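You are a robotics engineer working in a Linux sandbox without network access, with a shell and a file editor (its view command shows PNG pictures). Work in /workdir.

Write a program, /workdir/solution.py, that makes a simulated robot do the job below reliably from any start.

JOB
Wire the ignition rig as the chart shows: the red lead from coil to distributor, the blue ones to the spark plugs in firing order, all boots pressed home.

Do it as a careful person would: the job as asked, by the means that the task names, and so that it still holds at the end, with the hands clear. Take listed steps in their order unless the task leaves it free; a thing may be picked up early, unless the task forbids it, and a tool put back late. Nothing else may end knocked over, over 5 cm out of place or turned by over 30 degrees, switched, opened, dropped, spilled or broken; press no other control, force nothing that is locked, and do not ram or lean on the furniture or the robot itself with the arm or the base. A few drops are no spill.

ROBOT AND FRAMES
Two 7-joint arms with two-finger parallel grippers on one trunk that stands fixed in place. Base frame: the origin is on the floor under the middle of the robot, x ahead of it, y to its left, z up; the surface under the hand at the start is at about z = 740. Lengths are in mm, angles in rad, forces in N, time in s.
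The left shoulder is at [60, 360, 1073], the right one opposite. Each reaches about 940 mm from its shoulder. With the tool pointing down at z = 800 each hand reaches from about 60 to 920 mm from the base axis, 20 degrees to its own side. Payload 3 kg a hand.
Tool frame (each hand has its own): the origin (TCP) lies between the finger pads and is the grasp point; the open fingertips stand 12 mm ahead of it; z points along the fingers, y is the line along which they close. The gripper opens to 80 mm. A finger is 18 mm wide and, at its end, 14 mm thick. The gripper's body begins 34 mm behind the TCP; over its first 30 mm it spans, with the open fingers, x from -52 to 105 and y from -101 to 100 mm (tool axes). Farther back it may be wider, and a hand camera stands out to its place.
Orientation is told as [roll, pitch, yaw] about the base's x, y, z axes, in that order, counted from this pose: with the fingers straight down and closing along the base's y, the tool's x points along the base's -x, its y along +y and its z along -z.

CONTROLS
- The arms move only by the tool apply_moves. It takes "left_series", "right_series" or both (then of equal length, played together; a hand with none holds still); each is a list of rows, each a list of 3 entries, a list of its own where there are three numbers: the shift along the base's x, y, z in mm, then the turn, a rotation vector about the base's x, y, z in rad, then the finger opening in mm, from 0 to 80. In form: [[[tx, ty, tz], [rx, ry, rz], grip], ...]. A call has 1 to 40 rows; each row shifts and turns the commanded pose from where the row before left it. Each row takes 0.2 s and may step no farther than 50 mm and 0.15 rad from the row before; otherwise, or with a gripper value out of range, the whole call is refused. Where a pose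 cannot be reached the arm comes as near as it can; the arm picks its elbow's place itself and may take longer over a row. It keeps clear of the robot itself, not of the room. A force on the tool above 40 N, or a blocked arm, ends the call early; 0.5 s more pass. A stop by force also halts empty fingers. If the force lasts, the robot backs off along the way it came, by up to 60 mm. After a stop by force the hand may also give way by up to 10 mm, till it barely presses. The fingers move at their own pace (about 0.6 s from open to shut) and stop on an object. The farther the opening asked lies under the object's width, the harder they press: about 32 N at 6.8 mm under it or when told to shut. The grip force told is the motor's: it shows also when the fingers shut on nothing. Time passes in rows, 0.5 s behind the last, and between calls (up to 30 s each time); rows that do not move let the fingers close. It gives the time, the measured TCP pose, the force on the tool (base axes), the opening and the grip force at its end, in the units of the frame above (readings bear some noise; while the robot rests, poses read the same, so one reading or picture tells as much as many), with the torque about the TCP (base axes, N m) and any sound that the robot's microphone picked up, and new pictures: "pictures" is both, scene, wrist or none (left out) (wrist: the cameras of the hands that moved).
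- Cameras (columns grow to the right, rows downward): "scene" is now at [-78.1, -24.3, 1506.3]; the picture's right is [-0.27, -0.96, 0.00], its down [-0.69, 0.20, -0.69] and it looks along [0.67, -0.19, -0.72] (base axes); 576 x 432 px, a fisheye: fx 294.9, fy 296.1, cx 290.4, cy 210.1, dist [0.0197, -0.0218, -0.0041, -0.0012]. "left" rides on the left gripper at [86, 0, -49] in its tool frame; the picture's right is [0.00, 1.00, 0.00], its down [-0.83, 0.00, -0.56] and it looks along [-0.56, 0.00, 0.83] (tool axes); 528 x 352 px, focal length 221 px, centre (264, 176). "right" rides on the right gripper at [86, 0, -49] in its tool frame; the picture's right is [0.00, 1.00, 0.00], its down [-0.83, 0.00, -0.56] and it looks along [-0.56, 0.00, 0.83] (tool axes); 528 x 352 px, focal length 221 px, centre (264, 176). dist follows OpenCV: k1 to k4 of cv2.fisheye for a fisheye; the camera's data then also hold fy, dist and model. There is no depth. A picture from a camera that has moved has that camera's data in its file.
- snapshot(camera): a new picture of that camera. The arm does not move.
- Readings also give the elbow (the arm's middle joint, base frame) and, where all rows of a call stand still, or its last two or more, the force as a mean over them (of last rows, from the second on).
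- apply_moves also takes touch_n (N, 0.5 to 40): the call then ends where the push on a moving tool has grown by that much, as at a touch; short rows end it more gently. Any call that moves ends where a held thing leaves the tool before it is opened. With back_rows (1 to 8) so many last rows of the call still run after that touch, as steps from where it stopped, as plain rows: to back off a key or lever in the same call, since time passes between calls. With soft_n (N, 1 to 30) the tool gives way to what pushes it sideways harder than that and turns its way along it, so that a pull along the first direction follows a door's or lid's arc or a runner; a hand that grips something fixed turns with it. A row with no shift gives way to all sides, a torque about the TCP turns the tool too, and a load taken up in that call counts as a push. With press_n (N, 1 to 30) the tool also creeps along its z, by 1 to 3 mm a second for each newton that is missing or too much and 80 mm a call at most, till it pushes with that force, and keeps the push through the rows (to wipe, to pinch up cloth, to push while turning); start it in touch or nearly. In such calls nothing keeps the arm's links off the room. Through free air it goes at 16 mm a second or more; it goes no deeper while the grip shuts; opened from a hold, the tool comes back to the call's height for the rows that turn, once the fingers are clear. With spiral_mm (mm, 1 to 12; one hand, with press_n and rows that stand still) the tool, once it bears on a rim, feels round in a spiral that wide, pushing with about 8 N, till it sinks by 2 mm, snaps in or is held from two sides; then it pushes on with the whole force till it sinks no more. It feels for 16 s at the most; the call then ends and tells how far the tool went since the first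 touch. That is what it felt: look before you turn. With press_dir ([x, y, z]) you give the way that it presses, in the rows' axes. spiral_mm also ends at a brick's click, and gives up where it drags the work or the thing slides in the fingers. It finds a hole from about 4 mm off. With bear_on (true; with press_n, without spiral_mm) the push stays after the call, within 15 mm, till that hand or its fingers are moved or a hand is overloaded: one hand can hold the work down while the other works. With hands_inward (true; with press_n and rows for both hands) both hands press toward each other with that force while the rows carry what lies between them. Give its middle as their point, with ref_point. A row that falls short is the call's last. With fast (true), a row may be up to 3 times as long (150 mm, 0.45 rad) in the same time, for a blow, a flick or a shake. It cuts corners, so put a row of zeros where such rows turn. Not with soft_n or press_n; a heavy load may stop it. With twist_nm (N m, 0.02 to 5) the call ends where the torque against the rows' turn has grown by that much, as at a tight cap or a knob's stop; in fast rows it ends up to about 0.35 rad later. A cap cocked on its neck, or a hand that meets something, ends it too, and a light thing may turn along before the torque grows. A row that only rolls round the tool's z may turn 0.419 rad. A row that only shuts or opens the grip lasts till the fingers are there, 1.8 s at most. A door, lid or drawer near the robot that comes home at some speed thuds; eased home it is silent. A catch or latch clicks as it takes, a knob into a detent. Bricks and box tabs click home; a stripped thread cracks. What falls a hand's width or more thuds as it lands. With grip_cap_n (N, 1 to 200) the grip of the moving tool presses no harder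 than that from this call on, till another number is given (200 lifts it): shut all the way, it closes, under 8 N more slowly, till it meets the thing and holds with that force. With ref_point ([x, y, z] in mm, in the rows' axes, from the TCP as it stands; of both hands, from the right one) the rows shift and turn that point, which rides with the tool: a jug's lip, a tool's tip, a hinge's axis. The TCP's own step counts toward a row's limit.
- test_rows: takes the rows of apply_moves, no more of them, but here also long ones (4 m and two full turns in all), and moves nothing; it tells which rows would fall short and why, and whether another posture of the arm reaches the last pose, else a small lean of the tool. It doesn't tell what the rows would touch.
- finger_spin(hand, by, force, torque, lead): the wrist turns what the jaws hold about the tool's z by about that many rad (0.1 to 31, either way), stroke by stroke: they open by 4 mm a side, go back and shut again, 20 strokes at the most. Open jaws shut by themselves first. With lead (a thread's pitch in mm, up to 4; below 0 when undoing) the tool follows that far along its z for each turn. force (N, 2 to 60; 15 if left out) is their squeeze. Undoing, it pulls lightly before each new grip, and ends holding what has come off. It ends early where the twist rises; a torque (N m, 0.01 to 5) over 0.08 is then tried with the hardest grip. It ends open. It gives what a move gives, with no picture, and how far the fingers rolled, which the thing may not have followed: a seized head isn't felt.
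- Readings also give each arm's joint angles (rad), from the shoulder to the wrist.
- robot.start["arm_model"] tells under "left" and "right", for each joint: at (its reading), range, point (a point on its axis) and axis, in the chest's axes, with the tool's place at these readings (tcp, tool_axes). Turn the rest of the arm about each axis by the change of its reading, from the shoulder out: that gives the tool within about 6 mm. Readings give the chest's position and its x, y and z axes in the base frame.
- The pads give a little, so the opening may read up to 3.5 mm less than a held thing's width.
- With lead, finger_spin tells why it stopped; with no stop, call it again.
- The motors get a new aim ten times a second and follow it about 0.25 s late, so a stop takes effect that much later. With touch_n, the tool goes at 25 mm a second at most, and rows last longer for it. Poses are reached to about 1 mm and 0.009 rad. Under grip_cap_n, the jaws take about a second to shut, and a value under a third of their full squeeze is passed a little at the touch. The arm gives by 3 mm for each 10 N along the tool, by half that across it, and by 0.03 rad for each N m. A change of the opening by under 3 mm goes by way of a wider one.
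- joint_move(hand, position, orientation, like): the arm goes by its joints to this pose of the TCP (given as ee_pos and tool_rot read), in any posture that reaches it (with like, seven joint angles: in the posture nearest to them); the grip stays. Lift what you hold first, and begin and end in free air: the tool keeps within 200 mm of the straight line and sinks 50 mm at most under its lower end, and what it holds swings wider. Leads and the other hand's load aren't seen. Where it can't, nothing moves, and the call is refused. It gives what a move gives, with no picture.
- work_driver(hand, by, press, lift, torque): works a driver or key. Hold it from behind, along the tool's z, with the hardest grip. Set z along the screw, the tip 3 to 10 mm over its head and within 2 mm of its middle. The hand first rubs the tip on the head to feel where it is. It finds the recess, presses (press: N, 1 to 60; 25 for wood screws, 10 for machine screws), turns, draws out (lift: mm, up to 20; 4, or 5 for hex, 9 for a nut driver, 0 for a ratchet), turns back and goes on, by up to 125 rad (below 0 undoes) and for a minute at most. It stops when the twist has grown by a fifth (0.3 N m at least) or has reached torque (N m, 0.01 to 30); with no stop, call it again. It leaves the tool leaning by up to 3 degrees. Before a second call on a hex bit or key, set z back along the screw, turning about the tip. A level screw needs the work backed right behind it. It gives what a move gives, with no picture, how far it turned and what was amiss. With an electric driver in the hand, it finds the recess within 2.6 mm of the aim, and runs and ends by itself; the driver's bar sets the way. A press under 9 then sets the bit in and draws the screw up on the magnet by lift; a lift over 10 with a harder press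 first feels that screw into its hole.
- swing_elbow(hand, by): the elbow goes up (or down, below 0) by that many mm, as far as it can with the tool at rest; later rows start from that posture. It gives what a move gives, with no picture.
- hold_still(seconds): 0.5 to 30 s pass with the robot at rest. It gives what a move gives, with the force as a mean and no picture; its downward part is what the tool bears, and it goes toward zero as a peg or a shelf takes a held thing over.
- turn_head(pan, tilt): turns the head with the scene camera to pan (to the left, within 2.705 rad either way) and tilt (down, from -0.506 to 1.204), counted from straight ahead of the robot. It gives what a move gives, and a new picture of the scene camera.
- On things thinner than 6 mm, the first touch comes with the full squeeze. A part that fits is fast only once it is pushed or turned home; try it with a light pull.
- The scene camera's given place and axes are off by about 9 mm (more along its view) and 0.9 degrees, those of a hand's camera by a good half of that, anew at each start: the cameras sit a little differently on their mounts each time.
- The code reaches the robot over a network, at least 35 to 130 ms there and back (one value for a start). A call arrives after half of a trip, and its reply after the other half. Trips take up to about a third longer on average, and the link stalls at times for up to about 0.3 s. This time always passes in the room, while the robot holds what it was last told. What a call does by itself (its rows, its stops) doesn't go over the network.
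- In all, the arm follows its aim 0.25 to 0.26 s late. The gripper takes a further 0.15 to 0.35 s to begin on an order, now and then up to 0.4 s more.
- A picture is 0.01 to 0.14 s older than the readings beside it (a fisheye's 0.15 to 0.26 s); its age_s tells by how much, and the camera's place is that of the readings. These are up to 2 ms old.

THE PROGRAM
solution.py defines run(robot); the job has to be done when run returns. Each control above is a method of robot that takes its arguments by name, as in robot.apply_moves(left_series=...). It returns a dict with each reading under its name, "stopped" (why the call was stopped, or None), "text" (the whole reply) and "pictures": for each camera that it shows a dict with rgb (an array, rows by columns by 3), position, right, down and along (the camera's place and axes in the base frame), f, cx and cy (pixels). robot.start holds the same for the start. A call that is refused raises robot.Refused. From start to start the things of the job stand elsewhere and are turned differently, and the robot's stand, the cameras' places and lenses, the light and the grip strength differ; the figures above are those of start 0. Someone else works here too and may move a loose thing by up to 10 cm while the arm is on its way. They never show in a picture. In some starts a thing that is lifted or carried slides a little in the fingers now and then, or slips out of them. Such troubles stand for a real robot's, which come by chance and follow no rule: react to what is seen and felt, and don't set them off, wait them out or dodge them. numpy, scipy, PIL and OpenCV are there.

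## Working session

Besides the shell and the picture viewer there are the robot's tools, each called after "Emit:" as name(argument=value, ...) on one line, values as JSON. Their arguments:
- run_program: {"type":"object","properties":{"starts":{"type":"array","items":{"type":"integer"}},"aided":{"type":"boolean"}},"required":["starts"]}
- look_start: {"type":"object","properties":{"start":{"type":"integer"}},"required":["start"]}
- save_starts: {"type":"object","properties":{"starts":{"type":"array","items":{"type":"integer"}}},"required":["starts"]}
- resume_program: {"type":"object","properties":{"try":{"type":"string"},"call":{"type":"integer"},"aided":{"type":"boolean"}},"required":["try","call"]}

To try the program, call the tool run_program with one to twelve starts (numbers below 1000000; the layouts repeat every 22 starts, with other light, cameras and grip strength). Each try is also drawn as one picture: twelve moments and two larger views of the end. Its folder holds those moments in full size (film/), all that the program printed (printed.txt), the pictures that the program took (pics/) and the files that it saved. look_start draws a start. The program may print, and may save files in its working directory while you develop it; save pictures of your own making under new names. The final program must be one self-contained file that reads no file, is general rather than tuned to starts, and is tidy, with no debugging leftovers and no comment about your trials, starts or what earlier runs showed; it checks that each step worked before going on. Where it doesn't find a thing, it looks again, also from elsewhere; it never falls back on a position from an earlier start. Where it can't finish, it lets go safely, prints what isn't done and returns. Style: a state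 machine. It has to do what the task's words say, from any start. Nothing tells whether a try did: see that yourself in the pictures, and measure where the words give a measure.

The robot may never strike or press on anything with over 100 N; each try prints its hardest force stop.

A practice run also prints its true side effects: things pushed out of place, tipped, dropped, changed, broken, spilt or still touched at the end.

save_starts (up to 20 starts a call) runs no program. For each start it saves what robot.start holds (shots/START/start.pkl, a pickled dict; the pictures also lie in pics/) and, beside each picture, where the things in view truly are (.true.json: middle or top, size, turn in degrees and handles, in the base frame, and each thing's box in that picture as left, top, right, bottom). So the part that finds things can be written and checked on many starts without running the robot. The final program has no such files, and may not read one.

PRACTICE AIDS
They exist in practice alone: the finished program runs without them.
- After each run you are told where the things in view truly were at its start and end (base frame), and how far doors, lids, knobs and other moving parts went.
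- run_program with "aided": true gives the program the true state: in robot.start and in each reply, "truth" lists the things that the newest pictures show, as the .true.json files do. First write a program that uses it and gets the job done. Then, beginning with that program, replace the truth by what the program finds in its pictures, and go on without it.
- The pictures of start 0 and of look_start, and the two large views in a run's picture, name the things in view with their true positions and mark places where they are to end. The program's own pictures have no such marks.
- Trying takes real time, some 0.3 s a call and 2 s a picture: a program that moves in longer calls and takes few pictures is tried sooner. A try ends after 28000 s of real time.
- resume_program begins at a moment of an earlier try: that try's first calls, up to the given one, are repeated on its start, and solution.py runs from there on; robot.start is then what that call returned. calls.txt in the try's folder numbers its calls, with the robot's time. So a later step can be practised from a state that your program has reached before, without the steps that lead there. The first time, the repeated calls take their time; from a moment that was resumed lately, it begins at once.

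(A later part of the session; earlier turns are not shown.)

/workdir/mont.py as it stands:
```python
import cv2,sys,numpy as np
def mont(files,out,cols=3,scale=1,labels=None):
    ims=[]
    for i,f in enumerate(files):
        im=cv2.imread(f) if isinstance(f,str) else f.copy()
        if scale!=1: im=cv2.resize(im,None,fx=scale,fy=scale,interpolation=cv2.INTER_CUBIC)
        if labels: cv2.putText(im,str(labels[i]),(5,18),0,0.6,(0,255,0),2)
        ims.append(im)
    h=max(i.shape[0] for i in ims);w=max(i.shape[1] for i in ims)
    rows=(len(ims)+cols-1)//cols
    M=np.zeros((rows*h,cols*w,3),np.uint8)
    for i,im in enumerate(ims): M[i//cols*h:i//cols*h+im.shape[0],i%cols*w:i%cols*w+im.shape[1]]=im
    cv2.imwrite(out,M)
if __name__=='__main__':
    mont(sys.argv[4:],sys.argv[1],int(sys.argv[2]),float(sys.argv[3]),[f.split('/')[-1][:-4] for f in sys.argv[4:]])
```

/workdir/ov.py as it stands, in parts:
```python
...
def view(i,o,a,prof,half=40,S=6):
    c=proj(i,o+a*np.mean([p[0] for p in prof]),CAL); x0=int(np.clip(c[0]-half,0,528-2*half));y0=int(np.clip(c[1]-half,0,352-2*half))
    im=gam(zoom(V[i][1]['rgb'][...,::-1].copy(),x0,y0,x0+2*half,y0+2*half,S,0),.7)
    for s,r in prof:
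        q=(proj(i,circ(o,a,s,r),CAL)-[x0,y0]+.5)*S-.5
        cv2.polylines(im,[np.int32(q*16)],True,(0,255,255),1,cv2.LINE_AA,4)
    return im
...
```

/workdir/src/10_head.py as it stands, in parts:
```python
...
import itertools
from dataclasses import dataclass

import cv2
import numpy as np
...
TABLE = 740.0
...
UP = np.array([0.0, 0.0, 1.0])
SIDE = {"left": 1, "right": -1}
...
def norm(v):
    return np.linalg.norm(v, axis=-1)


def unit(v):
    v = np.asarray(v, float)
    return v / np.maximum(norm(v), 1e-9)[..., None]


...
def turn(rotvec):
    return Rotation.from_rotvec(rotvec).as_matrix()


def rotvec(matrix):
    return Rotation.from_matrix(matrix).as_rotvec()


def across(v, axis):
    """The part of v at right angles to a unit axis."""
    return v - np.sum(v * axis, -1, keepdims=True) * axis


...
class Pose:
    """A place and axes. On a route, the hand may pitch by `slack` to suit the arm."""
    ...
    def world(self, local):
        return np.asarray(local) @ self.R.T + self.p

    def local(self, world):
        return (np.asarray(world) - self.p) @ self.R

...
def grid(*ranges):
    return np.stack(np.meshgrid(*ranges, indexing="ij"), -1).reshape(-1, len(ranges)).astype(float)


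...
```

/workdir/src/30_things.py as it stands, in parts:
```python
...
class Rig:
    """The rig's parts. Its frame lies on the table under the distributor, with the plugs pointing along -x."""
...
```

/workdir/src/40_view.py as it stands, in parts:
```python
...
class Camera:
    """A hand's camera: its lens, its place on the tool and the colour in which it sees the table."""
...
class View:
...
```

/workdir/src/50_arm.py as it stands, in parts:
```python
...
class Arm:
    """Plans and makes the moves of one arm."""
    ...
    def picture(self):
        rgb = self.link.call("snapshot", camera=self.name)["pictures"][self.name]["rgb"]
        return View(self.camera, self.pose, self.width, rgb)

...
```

View /workdir/v/a.png

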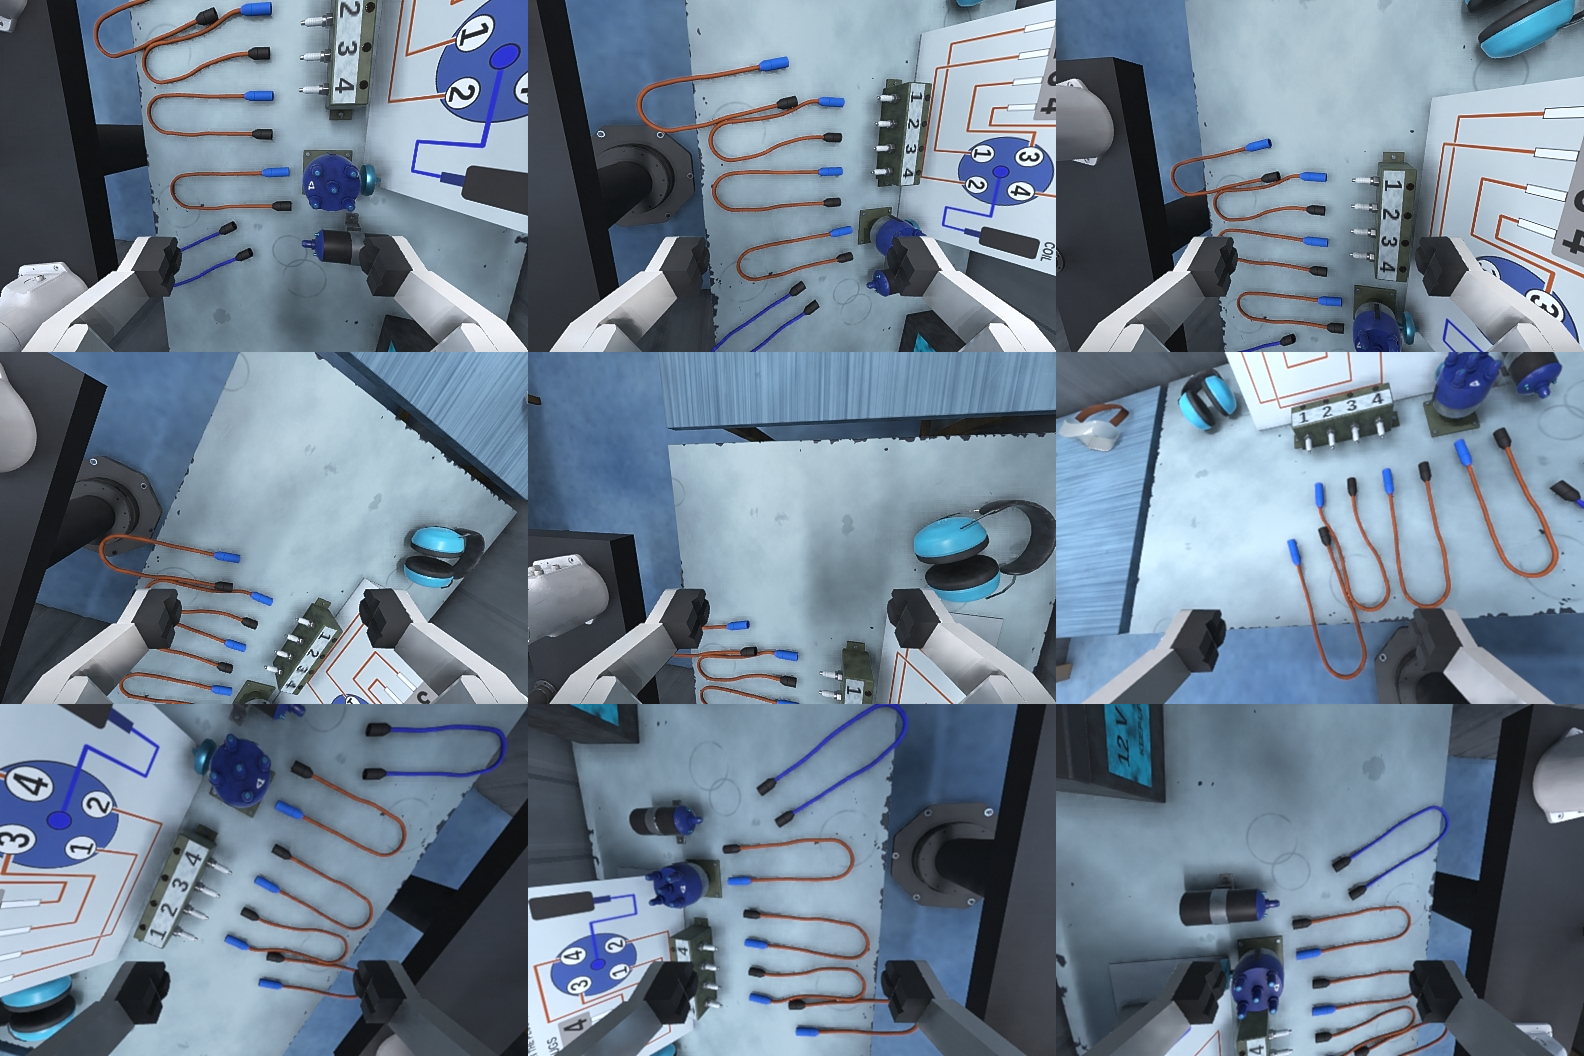

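View /workdir/v/b.png

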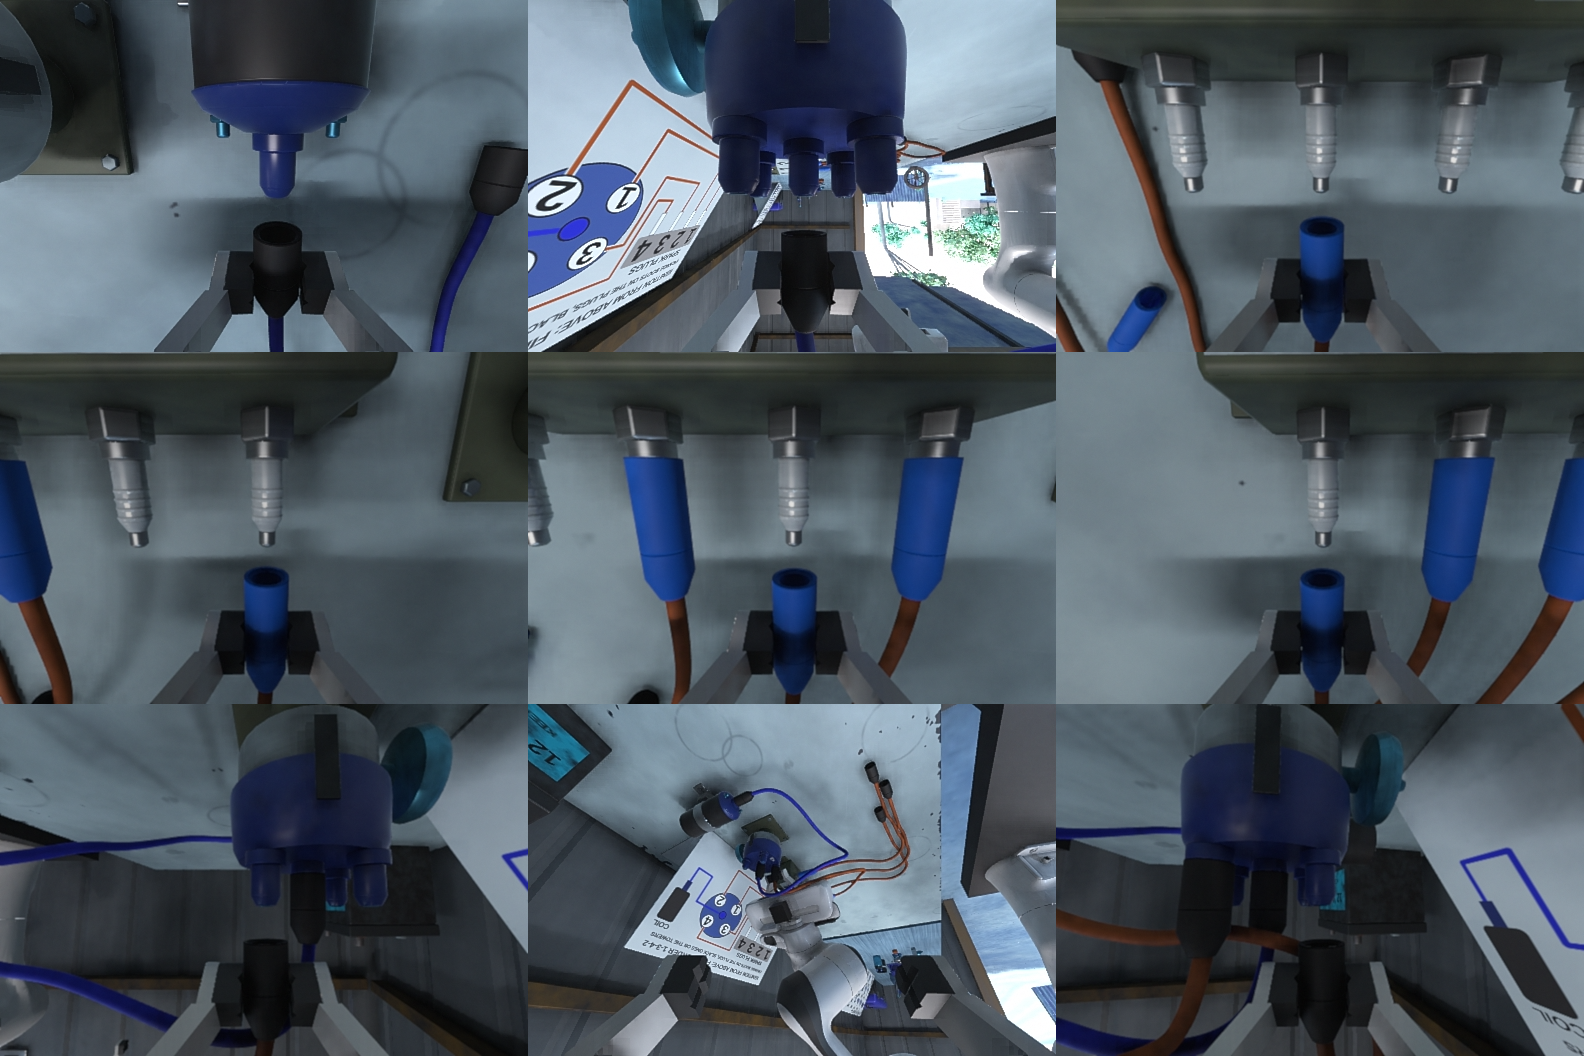

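```bash
cd /workdir && sed -i 's/else f.copy()/else np.ascontiguousarray(f[...,::-1])/' mont.py && cat > lib.py <<'E'
import glob,pickle,time,sys
exec(''.join(open(f).read() for f in sorted(glob.glob('/workdir/src/*.py'))))
from mont import mont
np.set_printoptions(precision=2,suppress=True,linewidth=200)
def tool_of(r,h): return Pose(np.array(r[h+'_ee_pos'],float),Rotation.from_euler('xyz',r[h+'_tool_rot']).as_matrix()@Arm.FLIP)
def load(run):
    d=pickle.load(open(glob.glob('/workdir/runs/%s*/data.pkl'%run)[0],'rb'));s=d['start']
    d['cams']={h:Camera(s['pictures'][h],tool_of(s,h)) for h in SIDE}
    d['V']=[]
    for tag,h,p,R,w,rgb in d['views']:
        v=View(d['cams'][h],Pose(p,R),w,rgb);v.tag=tag;v.hand=h;d['V'].append(v)
    return d
def crop(im,c,r,s):
    M=np.array([[s,0,(r-c[0])*s],[0,s,(r-c[1])*s]],float)
    return cv2.warpAffine(im,M,(int(2*r*s),int(2*r*s)),flags=cv2.INTER_CUBIC)
E
cat > t.py <<'E'
from lib import *
ims=[]
for r in ('016_start3','016_start8','018'):
    d=load(r);print(d['cap'],d['start']['chest position'],d['start']['pictures']['left']['f'],d['start']['pictures']['right']['f'])
    for v in d['V']:
        if v.tag=='cal':
            q=v.camera.mount.local(v.tool.local(d['cap']+[0,0,110]));uv=v.camera.f*q[:2]/q[2]+v.camera.centre
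            ims.append(crop(v.rgb,uv,64,1.22))
mont(ims,'v/a.png',10)
E
python3 t.py; python3 - <<'E'
import pickle
for s in range(0,40,3):
    d=pickle.load(open('/workdir/shots/%d/start.pkl'%s,'rb'));print(s,d['chest position'],d['chest axes'][0],round(d['pictures']['left']['f'],1),round(d['pictures']['right']['f'],1),d['pictures']['right']['cx'])
E
```

```text
[711.  -2. 740.] [0.0, -0.0, 1073.1] 220.8 220.8
[ 756. -212.  740.] [-0.0, 0.1, 1073.1] 220.8 220.8
[607.2 -59.4 740. ] [-0.1, -0.1, 1073.0] 220.8 220.8
0 [0.1, 0.1, 1073.2] [1.0, 0.0004, 0.0] 220.8 220.8 264.0
3 [0.0, -0.0, 1073.1] [1.0, 0.0004, 0.0] 220.8 220.8 264.0
6 [-0.1, 0.2, 1073.1] [1.0, 0.0, 0.0] 220.8 220.8 264.0
9 [-0.0, 0.1, 1073.1] [1.0, 0.0004, 0.0] 220.8 220.8 264.0
12 [0.0, 0.0, 1073.2] [1.0, 0.0004, 0.0] 220.8 220.8 264.0
15 [0.0, 0.1, 1073.1] [1.0, 0.0004, 0.0] 220.8 220.8 264.0
18 [-0.1, -0.0, 1072.9] [1.0, 0.0004, 0.0] 220.8 220.8 264.0
21 [0.0, -0.1, 1072.9] [1.0, 0.0004, 0.0] 220.8 220.8 264.0
24 [0.0, -0.0, 1073.0] [1.0, 0.0004, 0.0] 220.8 220.8 264.0
27 [0.0, 0.0, 1073.0] [1.0, 0.0004, 0.0] 220.8 220.8 264.0
30 [0.1, 0.1, 1073.0] [1.0, 0.0004, 0.0] 220.8 220.8 264.0
33 [-0.1, 0.0, 1073.0] [1.0, 0.0004, 0.0] 220.8 220.8 264.0
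36 [0.0, 0.0, 1073.1] [1.0, 0.0004, 0.0] 220.8 220.8 264.0
39 [0.1, -0.0, 1072.7] [1.0, 0.0004, 0.0] 220.8 220.8 264.0
```

View /workdir/v/a.png

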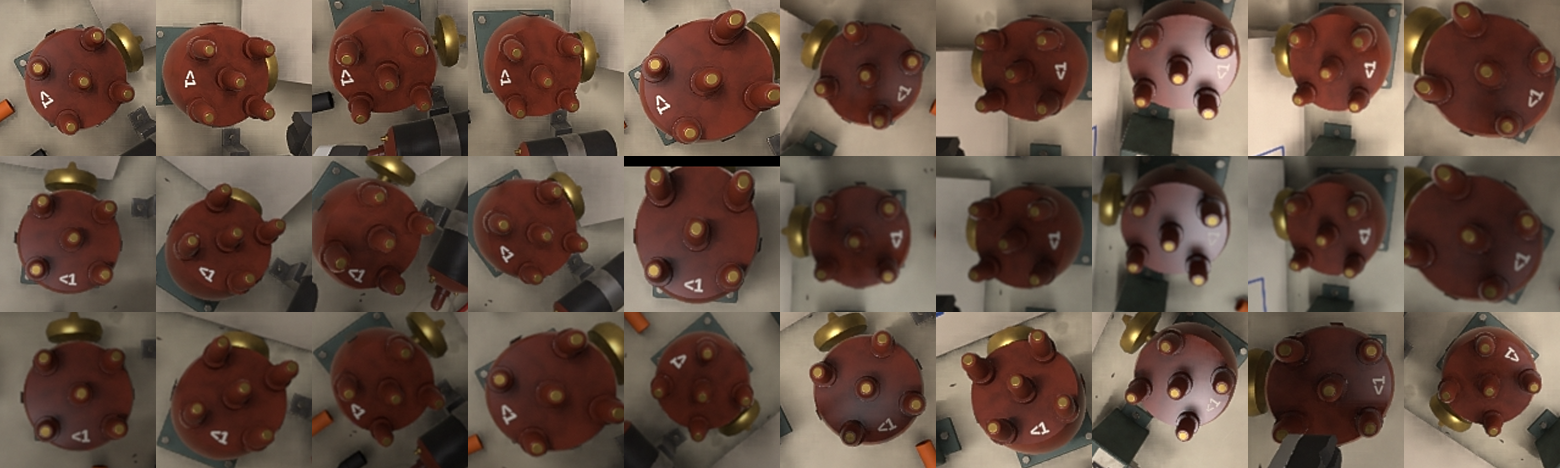

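```bash
cd /workdir && cat > src/40_view.py <<'E'


# ---------------------------------------------------------------- pictures

def ramp(value, low, high):
    return np.clip((value - low) / (high - low), 0, 1)


def blur(image, sigma):
    return cv2.GaussianBlur(image, (0, 0), sigma)


def sample(image, pixels):
    """The image's values at an array of (column, row); zero outside."""
    flat = np.float32(pixels).reshape(-1, 2)
    padded = np.pad(flat, ((0, -len(flat) % 512), (0, 0))).reshape(-1, 512, 2)
    values = cv2.remap(image, padded, None, cv2.INTER_LINEAR).reshape(-1, *image.shape[2:])
    return values[:len(flat)].reshape(pixels.shape[:-1] + image.shape[2:])


class Camera:
    """A hand's camera: its lens, its place on the tool and the colour in which it sees the table."""

    def __init__(self, picture, tool):
        self.f, self.centre = picture["f"], np.array([picture["cx"], picture["cy"]]) - 0.5
        axes = np.column_stack([picture["right"], picture["down"], picture["along"]])
        self.mount = Pose(tool.local(picture["position"]), turn(rotvec(tool.R.T @ axes)))
        self.white = None

    def aimed(self, eye, target, down):
        """The tool's pose for a picture from `eye`."""
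        along = unit(target - eye)
        down = unit(across(down, along))
        R = np.column_stack([np.cross(down, along), down, along]) @ self.mount.R.T
        return Pose(eye - R @ self.mount.p, R)


class View:
    """A picture of a hand's camera, with the pose and opening of that hand."""

    def __init__(self, camera, tool, width, rgb):
        self.camera, self.tool, self.width, self.rgb = camera, tool, width, np.asarray(rgb)

    @property
    def eye(self):
        return Pose(self.tool.world(self.camera.mount.p), self.tool.R @ self.camera.mount.R)

    def pixels(self, points):
        seen = self.eye.local(points)
        return self.camera.centre + self.camera.f * seen[..., :2] / np.maximum(seen[..., 2:], 1)

    def scale(self, point):
        """Pixels to the millimetre at a point."""
        return self.camera.f / self.eye.local(point)[2]


def spot_tower_tips(view, tips):
    """Where a picture shows the brass tips that are expected at these points, and how clearly."""
    rgb = np.float32(view.rgb)
    brass = (rgb[..., 1] - rgb[..., 2]) / (blur(rgb[..., 1], 6) + 25)
    size = 2.2 * view.scale(tips[0])
    spots = blur(brass, size / 1.3) - blur(brass, size * 1.3)
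    tried = view.pixels(tips) + grid(range(-25, 26), range(-25, 26))[:, None]
    pattern = tried[np.sort(sample(spots, tried), 1)[:, :3].sum(1).argmax()]
    fine = np.arange(-3, 3.01, 0.5)
    tried = pattern[:, None] + grid(fine, fine)
    values = sample(spots, tried)
    peak = values.max(1, keepdims=True)
    weights = np.maximum(values - 0.8 * peak, 1e-9)
    return (weights[..., None] * tried).sum(1) / weights.sum(1, keepdims=True), peak[:, 0]


def calibrate(views, frame):
    """Fits the cameras' mounts and the rig's frame to the tower tips; gives the frame and the misfit in pixels."""
    cameras = list({id(view.camera): view.camera for view in views}.values())
    mounts = [camera.mount for camera in cameras]
    tips = np.array([[*at, Rig.TOWER_HEIGHT] for at in Rig.TOWERS.values()])
    spread = np.r_[20, 20, 1, 0.2, ([5] * 3 + [0.01] * 3) * len(cameras)]

    def apply(x):
        x = x * spread
        for camera, mount, change in zip(cameras, mounts, x[4:].reshape(-1, 6)):
            camera.mount = Pose(mount.p + change[:3], turn(change[3:]) @ mount.R)
        return Pose(frame.p + x[:3], turn(UP * x[3]) @ frame.R)

    def misfit(x):
        points = apply(x).world(tips)
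        return np.array([view.pixels(points) for view in views]) - spotted

    x = np.zeros(len(spread))
    for _ in range(2):
        spotted = np.array([spot_tower_tips(view, apply(x).world(tips))[0] for view in views])
        x = least_squares(lambda x: np.r_[misfit(x).ravel(), 0.1 * x], x, loss="soft_l1", f_scale=0.3).x
    calibrate.dbg = x * spread, misfit(x)
    return apply(x), np.median(norm(misfit(x)))
E
cat > t.py <<'E'
from lib import *
for r in ('016_start3','016_start8','018'):
  for tags in (['cal'],['cal','find','post']):
    d=load(r);V=[v for v in d['V'] if v.tag in tags and (np.abs(v.pixels(d['cap']+[0,0,118])-[264,125])<[230,105]).all()]
    t=time.time();F,m=calibrate(V,Pose(d['cap'],np.eye(3)));x,e=calibrate.dbg
    print(len(V),F.p,np.degrees(x[3]).round(2),m.round(3),round(time.time()-t,2));print((x[4:].reshape(-1,6)*[1,1,1,57.3,57.3,57.3]).ravel());print(norm(e).max(1),norm(e.mean(1)))
E
python3 t.py
```

```text
10 [707.63  -9.85 739.57] -0.04 0.443 0.19
[-7.71 -4.33 -1.95 -0.66  0.18 -0.21 -1.47  4.6   4.39  0.79  0.59  0.71]
[1.17 0.43 0.71 0.62 0.59 0.75 0.71 1.33 1.12 0.76] [0.67 0.34 0.1  0.15 0.11 0.26 0.27 0.7  0.76 0.13]
12 [707.54  -9.85 739.75] -0.11 0.415 0.2
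[-6.75 -2.54 -1.53 -0.22 -0.15  0.07 -1.52  4.68  4.27  0.77  0.6   0.76]
[3.7  0.39 1.06 0.59 0.58 0.76 0.92 0.77 0.74 1.37 1.06 0.82] [0.67 0.08 0.47 0.42 0.15 0.17 0.16 0.25 0.26 0.72 0.69 0.14]
9 [ 757.49 -209.98  738.82] 0.23 0.31 0.15
[-2.93  1.38  7.2  -0.19  0.8  -0.06 -2.25  2.41  6.31  0.58  0.33 -0.01]
[0.71 0.52 0.64 0.32 0.61 0.63 0.41 0.61 0.6 ] [0.33 0.21 0.11 0.17 0.36 0.25 0.22 0.25 0.08]
11 [ 757.37 -210.04  738.82] 0.24 0.331 0.24
[-1.94  0.32  6.41  0.01  0.24 -0.35 -3.    1.68  7.14 -0.1   0.79 -0.02]
[0.6  0.74 0.74 0.52 0.64 0.32 0.57 0.51 0.5  0.43 1.03] [0.16 0.43 0.36 0.21 0.15 0.17 0.27 0.13 0.33 0.13 0.12]
10 [607.01 -59.69 739.89] 0.08 0.345 0.16
[-1.13 -3.41  6.69 -0.59 -0.24 -0.47 -4.15 -4.56  4.26  0.22 -0.14 -0.19]
[0.46 0.87 0.75 0.55 0.67 0.72 0.57 0.52 0.54 0.59] [0.14 0.05 0.19 0.21 0.19 0.27 0.24 0.25 0.08 0.24]
10 [607.01 -59.69 739.89] 0.08 0.345 0.16
[-1.13 -3.41  6.69 -0.59 -0.24 -0.47 -4.15 -4.56  4.26  0.22 -0.14 -0.19]
[0.46 0.87 0.75 0.55 0.67 0.72 0.57 0.52 0.54 0.59] [0.14 0.05 0.19 0.21 0.19 0.27 0.24 0.25 0.08 0.24]
```

```bash
cd /workdir && cat > t.py <<'E'
from lib import *
for r in ('016_start3','016_start8','018'):
    d=load(r);print(d['start']['left_tool_rot'],d['start']['left_ee_pos'],d['start']['pictures']['left'].keys())
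    print(Rotation.from_matrix(d['V'][6].tool.R@Arm.FLIP).as_euler('xyz').tolist(),d['V'][6].tool.p.tolist())
    F,m=calibrate([v for v in d['V'] if v.tag=='cal'and (np.abs(v.pixels(d['cap']+[0,0,118])-[264,125])<[230,105]).all()],Pose(d['cap'],np.eye(3)))
    V=[v for v in d['V'] if v.tag in ('cal','find','post','survey') and (np.abs(v.pixels(d['cap']+[0,0,118])-[264,125])<[230,105]).all()]
    tips=np.array([[*at,118.6] for at in Rig.TOWERS.values()])
    S=[spot_tower_tips(v,F.world(tips)) for v in V];sp=np.array([s[0] for s in S])
    cams=list(d['cams'].values());M=[c.mount for c in cams]
    def mis(x):
        for c,m,ch,df,dc in zip(cams,M,x[4:16].reshape(-1,6),x[17:19],x[19:23].reshape(2,2)): c.mount=Pose(m.p+ch[:3],turn(ch[3:]/57.3)@m.R);c.f=220.8+df;c.centre=np.array([263.5,175.5])+dc
        P=Pose(F.p+x[:3],turn(UP*x[3]/57.3)@F.R).world(tips*[1+x[16]/22.6,1+x[16]/22.6,1])
        return np.array([v.pixels(P) for v in V])-sp
    for free in (16,17,19,23):
        x=least_squares(lambda x:mis(np.r_[x,np.zeros(23-free)]).ravel(),np.zeros(free),loss='cauchy',f_scale=.3).x;x=np.r_[x,np.zeros(23-free)];e=mis(x)
        print(F.p+x[:3],x[3:],np.median(norm(e)).round(3))
    print(norm(e.mean(1)));print(np.array([s[1].min() for s in S]))
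E
python3 t.py
```

```text
[0.0, 0.0, 0.0] [473.1, 303.3, 1035.0] dict_keys(['position', 'right', 'down', 'along', 'f', 'cx', 'cy', 'age_s', 'rgb'])
[0.3390000000000001, 0.13300000000000023, -1.5310000000000001] [730.7, 7.9, 972.3]
[707.55  -9.89 739.5 ] [-0.02  0.85  1.66  0.67  0.41 -0.34  0.31  0.95 -4.39 -0.69 -1.25 -0.18 -0.66  0.    0.    0.    0.    0.    0.    0.  ] 0.329
[706.93  -9.68 740.09] [-0.05  0.42  1.16  0.6   0.4  -0.24  0.26  0.32 -3.66 -0.45 -1.19 -0.16 -0.56 -0.33  0.    0.    0.    0.    0.    0.  ] 0.241
[706.94  -9.83 740.11] [-0.05  0.65  1.   -0.2   0.36 -0.21  0.23  0.15 -3.89  0.18 -1.25 -0.18 -0.59 -0.33  0.99 -0.8   0.    0.    0.    0.  ] 0.252
[707.01  -9.48 740.24] [-0.02  0.62  1.25  0.99  0.71  0.25  0.35 -0.33 -4.4   0.68 -0.83  0.18 -0.34 -0.34 -0.23 -0.43 -1.26 -2.24 -2.22 -1.49] 0.245
[0.66 0.09 0.23 0.06 0.31 0.21 0.06 0.04 0.22 0.59 0.46 0.38 0.29 0.1  0.11]
[0.04 0.05 0.09 0.07 0.08 0.07 0.11 0.08 0.09 0.06 0.13 0.08 0.09 0.07 0.02]
[0.0, 0.0, 0.0] [660.7, 166.1, 1020.5] dict_keys(['position', 'right', 'down', 'along', 'f', 'cx', 'cy', 'age_s', 'rgb'])
[0.6540000000000001, 0.504, -2.2189999999999994] [746.5, -185.5, 954.2]
[ 757.45 -209.85  738.52] [-0.08  0.56  0.34  0.36  0.15 -0.23  0.09  0.1  -2.45 -0.03 -0.68 -0.07 -0.32  0.    0.    0.    0.    0.    0.    0.  ] 0.321
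[ 757.17 -209.98  739.28] [-0.07  0.93  0.59  0.82  0.19 -0.42  0.01  0.08 -2.04  0.01 -0.64 -0.08 -0.24 -0.25  0.    0.    0.    0.    0.    0.  ] 0.264
[ 757.08 -209.97  739.25] [-0.08  0.41  0.95  2.14  0.31 -0.54  0.07  0.1  -1.87 -0.16 -0.61 -0.07 -0.24 -0.24 -2.11  0.24  0.    0.    0.    0.  ] 0.258
[ 757.09 -209.81  739.2 ] [-0.07  0.49  0.62  1.55  0.62 -0.63  0.26 -0.17 -2.2   0.04 -0.4  -0.05 -0.14 -0.24 -1.63  0.13 -1.7   0.71 -1.34 -0.09] 0.217
[0.45 0.12 0.05 0.26 0.28 0.21 0.05 0.14 0.11 0.29 0.14 0.09 0.14 0.07]
[0.03 0.02 0.1  0.07 0.07 0.12 0.08 0.06 0.06 0.13 0.08 0.08 0.06 0.01]
[0.0, 0.0, 0.0] [559.3, 222.5, 1055.9] dict_keys(['position', 'right', 'down', 'along', 'f', 'cx', 'cy', 'age_s', 'rgb'])
[0.04400000000000004, 0.6699999999999999, 2.8] [501.7, -79.3, 937.7]
[606.99 -59.71 740.12] [-0.03  0.53 -0.2   0.26 -0.07 -0.21 -0.04  0.53  0.46  0.23  0.11 -0.19  0.08  0.    0.    0.    0.    0.    0.    0.  ] 0.324
[606.8  -59.66 740.05] [ 0.07 -1.28  0.8  -0.12  0.29  0.31  0.   -1.25 -1.1  -0.22 -0.29  0.34 -0.18 -0.26  0.    0.    0.    0.    0.    0.  ] 0.228
[606.81 -59.67 739.97] [ 0.08 -1.21  0.92 -0.27  0.32  0.32  0.02 -0.14 -1.26 -1.79 -0.34  0.34 -0.21 -0.26  0.27  2.68  0.    0.    0.    0.  ] 0.22
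[606.83 -59.7  740.04] [ 0.05  0.07  0.81 -1.58  0.78  0.66  0.38  2.25 -0.71 -4.82 -0.74  0.57 -0.48 -0.24  1.96  7.14 -2.4  -1.72  2.68 -1.29] 0.215
[0.05 0.29 0.27 0.15 0.11 0.1  0.05 0.19 0.04 0.1 ]
[0.09 0.07 0.07 0.09 0.06 0.09 0.1  0.14 0.07 0.08]
```

```bash
cd /workdir && sed -i 's/22\.6/22.35/g' src/30_things.py && cat > t.py <<'E'
from lib import *
import json
caps={0:(657,-209),3:(707,-9),8:(757,-209),11:(657,-9),19:(707,-59),21:(657,-109)}
for ks,c in (((1,10,13,16),(607,-109)),((2,6,15),(607,-59)),((4,14),(757,-109)),((5,7),(707,-159)),((9,20),(657,-59)),((12,17,18),(707,-109))):
    for k in ks: caps[k]=c
ims=[];Ws=[]
for s in range(40):
    d=pickle.load(open('shots/%d/start.pkl'%s,'rb'))
    for h in SIDE:
        v=View(Camera(d['pictures'][h],tool_of(d,h)),tool_of(d,h),80,d['pictures'][h]['rgb'])
        P=grid(range(-340,40,10),range(-500,650,10),[740])+[*caps[s%22],0];uv=v.pixels(P);ok=(np.abs(uv-[264,125])<[260,120]).all(1)
        if ok.sum()<200: continue
        c=sample(np.float32(v.rgb),uv[ok]);w=np.median(c,0);Ws.append(w)
        im=np.float32(v.rgb)/w
        if ((im[...,2]>2*im[...,0])&(im[...,2]>.3)).sum()>500: ims.append((cv2.Laplacian(v.rgb[...,1],cv2.CV_32F).std(),v.rgb,s))
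Ws=np.array(Ws);print(len(Ws),np.percentile(Ws[:,1],[0,10,50,90,100]),np.percentile(Ws[:,0]/Ws[:,1],[0,50,100]),np.percentile(Ws[:,2]/Ws[:,1],[0,50,100]))
ims.sort(key=lambda t:t[0]);print(len(ims));sel=ims[:3]+ims[-3:]
mont([i[1] for i in sel],'v/a.png',3,1,[i[2] for i in sel])
pickle.dump([i[1] for i in ims],open('v/leadims.pkl','wb'))
E
python3 t.py
```

```text
80 [ 97.   117.09 137.29 159.98 186.25] [1.02 1.09 1.17] [0.8  0.88 0.97]
73
```

View /workdir/v/a.png

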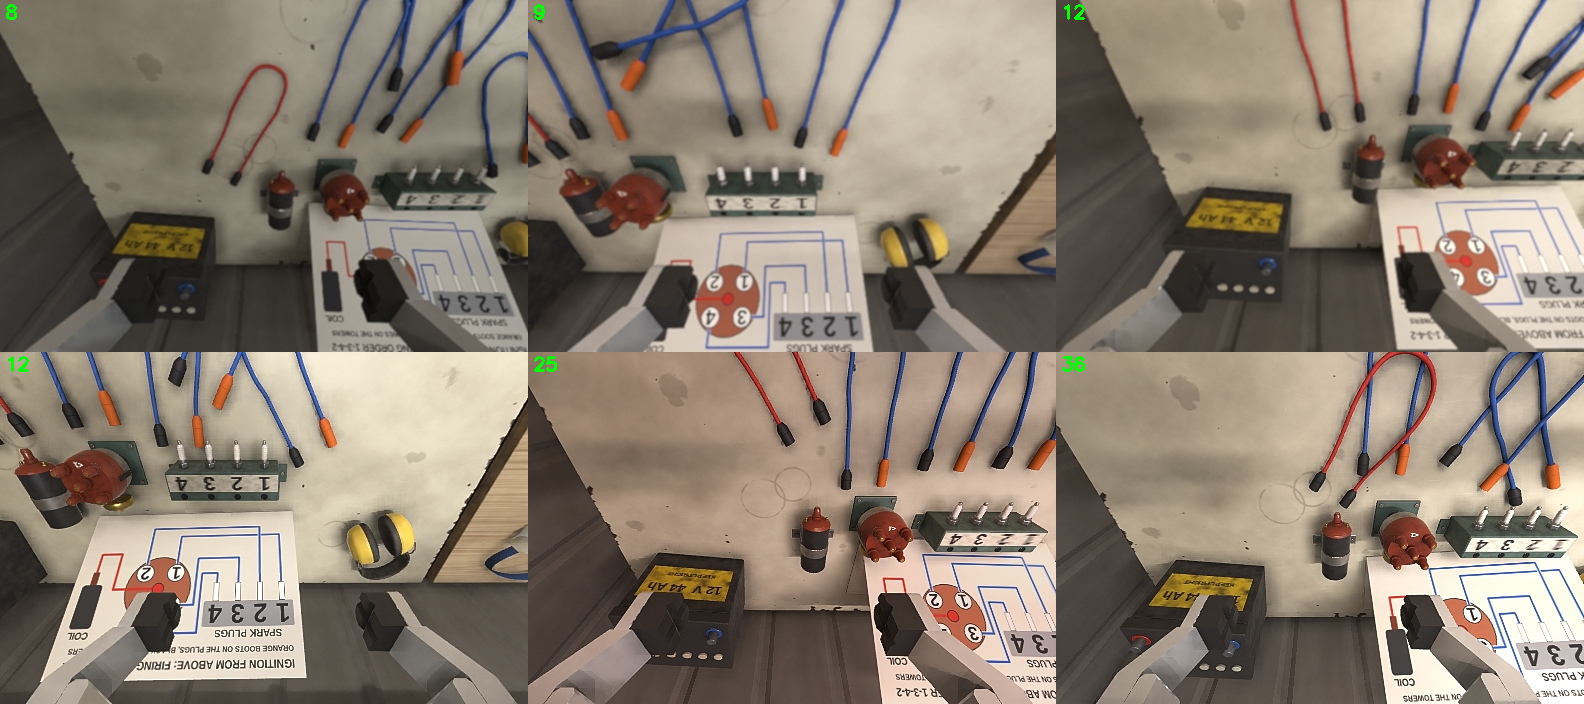

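```bash
cd /workdir && cat > t.py <<'E'
from lib import *
ims=pickle.load(open('v/leadims.pkl','rb'))
d=load('018');sets=[ims,[v.rgb for v in d['V'] if v.tag in('s1','s2','s3')],[v.rgb for v in d['V'] if v.tag in('held','after')]]
out=[]
for S in sets:
  H=0
  for rgb in S:
    im=blur(np.float32(rgb),.6);g=im[...,1];m=(g>np.percentile(g,55))&(g<np.percentile(g,90));w=np.median(im[m],0)
    im=im/w*w[1]+4
    a=np.log(im[...,0]/im[...,1]);b=np.log(im[...,2]/im[...,1])
    H=H+np.histogram2d(b.ravel(),a.ravel(),(250,250),[[-1.25,1.25],[-.75,1.75]])[0]
  I=cv2.applyColorMap(np.uint8(np.clip(np.log1p(H)*36,0,255)),cv2.COLORMAP_TURBO)[...,::-1];I=np.ascontiguousarray(cv2.resize(I,None,fx=2,fy=2))
  for k in range(50,500,100): I[k]=255;I[:,k]=255;cv2.putText(I,'%.1f'%(k/200-.75),(k,12),0,.45,(255,255,255));cv2.putText(I,'%.1f'%(k/200-1.25),(0,k),0,.45,(255,255,255))
  out.append(I)
mont(out,'v/a.png',3)
E
python3 t.py
```

```text
(no output)
```

View /workdir/v/a.png

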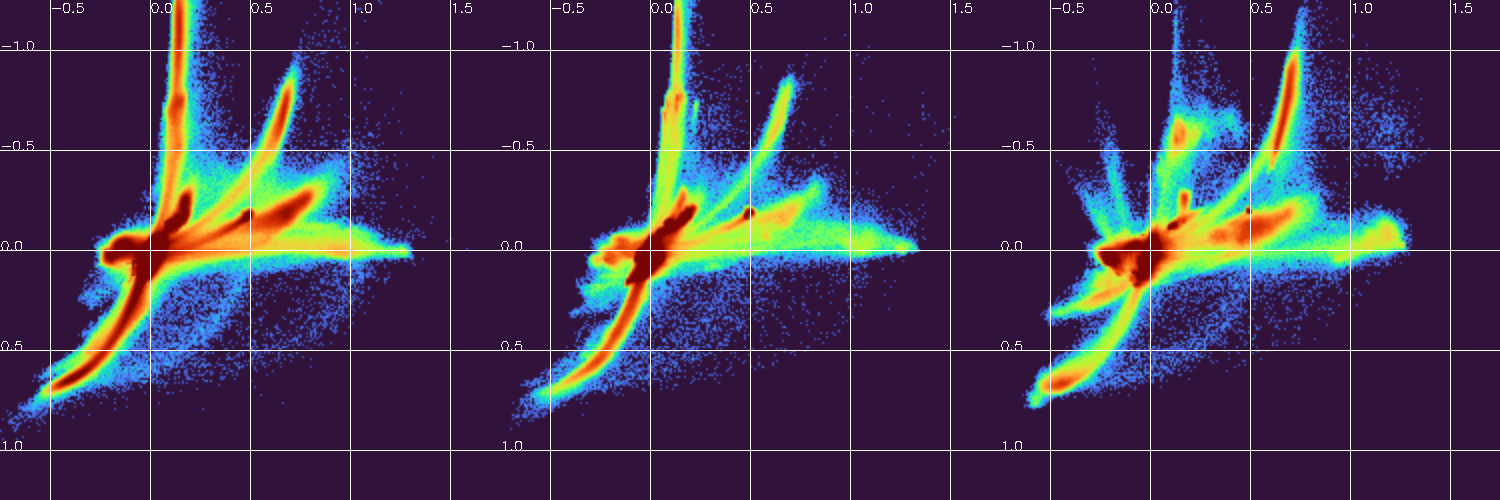

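```bash
cd /workdir && python3 - <<'E'
import re
s=open('src/40_view.py').read()
s=s.replace('''        return self.camera.f / self.eye.local(point)[2]
''','''        return self.camera.f / self.eye.local(point)[2]

    @cached_property
    def unhidden(self):
        """Where the fingers do not cover the picture."""
        mask = np.ones(self.rgb.shape[:2], np.float32)
        for side in (1, -1):
            finger = [[x, side * (self.width / 2 + y), z] for x in (-11, 13)
                      for y, z in ((-3, 14), (19, 14), (-3, -11), (60, -34), (12, -34))]
            cv2.fillConvexPoly(mask, cv2.convexHull(np.int32(self.pixels(self.tool.world(finger)))), 0)
        return mask

    @cached_property
    def maps(self):
        """How much each pixel looks like each of the job's colours, from 0 to 1."""
        rgb = blur(np.float32(self.rgb), 0.6) * np.float32(140 / self.camera.white) + 4
        warm, cool = np.log(rgb[..., 0] / rgb[..., 1]), np.log(rgb[..., 2] / rgb[..., 1])
        light = rgb.max(2)
        reach = int(45 * self.camera.f / max(self.eye.p[2] - TABLE, 100))
        around = cv2.morphologyEx(blur(rgb[..., 1], 1.5), cv2.MORPH_CLOSE, np.ones((reach, reach), np.uint8))
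        neutral = ramp(np.maximum(np.abs(warm), np.abs(cool - 0.08)), 0.35, 0.2)
        return {"blue": ramp(cool, 0.15, 0.6) * ramp(light / around, 0.25, 0.45),
                "red": ramp(warm + 3 * np.minimum(cool, 0), 0.2, 0.8),
                "orange": ramp(warm, 0.25, 0.45) * ramp(-cool - 0.45 * warm, 0.0, 0.14),
                "brown": ramp(warm, 0.3, 0.5) * ramp(-cool, 0.5, 0.4),
                "black": ramp(light / around, 0.62, 0.38) * neutral}
''')
s=s.replace("self.white = None","self.white = np.array([150.0, 138.0, 121.0])")
s=s.replace("    calibrate.dbg = x * spread, misfit(x)\n","")
open('src/40_view.py','w').write(s)
s=open('src/10_head.py').read()
s=s.replace("from dataclasses import dataclass\n","from dataclasses import dataclass\nfrom functools import cached_property\n")
open('src/10_head.py','w').write(s)
E
cat >> lib.py <<'E'
def prep(run):
    d=load(run);inv=lambda v:(np.abs(v.pixels(d['cap']+[0,0,118])-[264,125])<[230,105]).all()
    F,m=calibrate([v for v in d['V'] if v.tag in('cal','find','post','survey') and inv(v)],Pose(d['cap'],np.eye(3)))
    d['rig']=Rig(F);print(F.p,m)
    for h,c in d['cams'].items():
        P=F.world(grid(range(-330,-60,10),range(-400,500,10),[0]))
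        c.white=np.median(np.vstack([sample(np.float32(v.rgb),v.pixels(P))[sample(v.unhidden,v.pixels(P))==1] for v in d['V'][:28] if v.hand==h]),0)
    return d
E
cat > t.py <<'E'
from lib import *
d=prep('018');e=prep('016_start8')
def show(v):
    m=v.maps;o=m['blue'][...,None]*[0,80,255]+m['red'][...,None]*[255,0,0]+m['orange'][...,None]*[255,200,0]+m['black'][...,None]*[0,255,0]+m['brown'][...,None]*[60,30,0]
    return np.uint8(np.clip(o+v.rgb*.25,0,255)*(.4+.6*v.unhidden[...,None])+40*(1-v.unhidden[...,None]))
mont([show(v) for v in (d['V'][41],d['V'][13],d['V'][31],d['V'][11],e['V'][-3],e['V'][-4])],'v/a.png',3)
v=d['V'][31];w=d['V'][13]
mont([crop(v.rgb,(390,180),90,2.5),crop(w.rgb,(480,180),50,4.5),crop(d['V'][48].rgb,(150,200),65,3.46)],'v/b.png',3)
E
python3 t.py
```

```text
[606.82 -59.68 740.05] 0.23738258077033608
[ 757.1  -210.02  739.35] 0.27993914481765625
```

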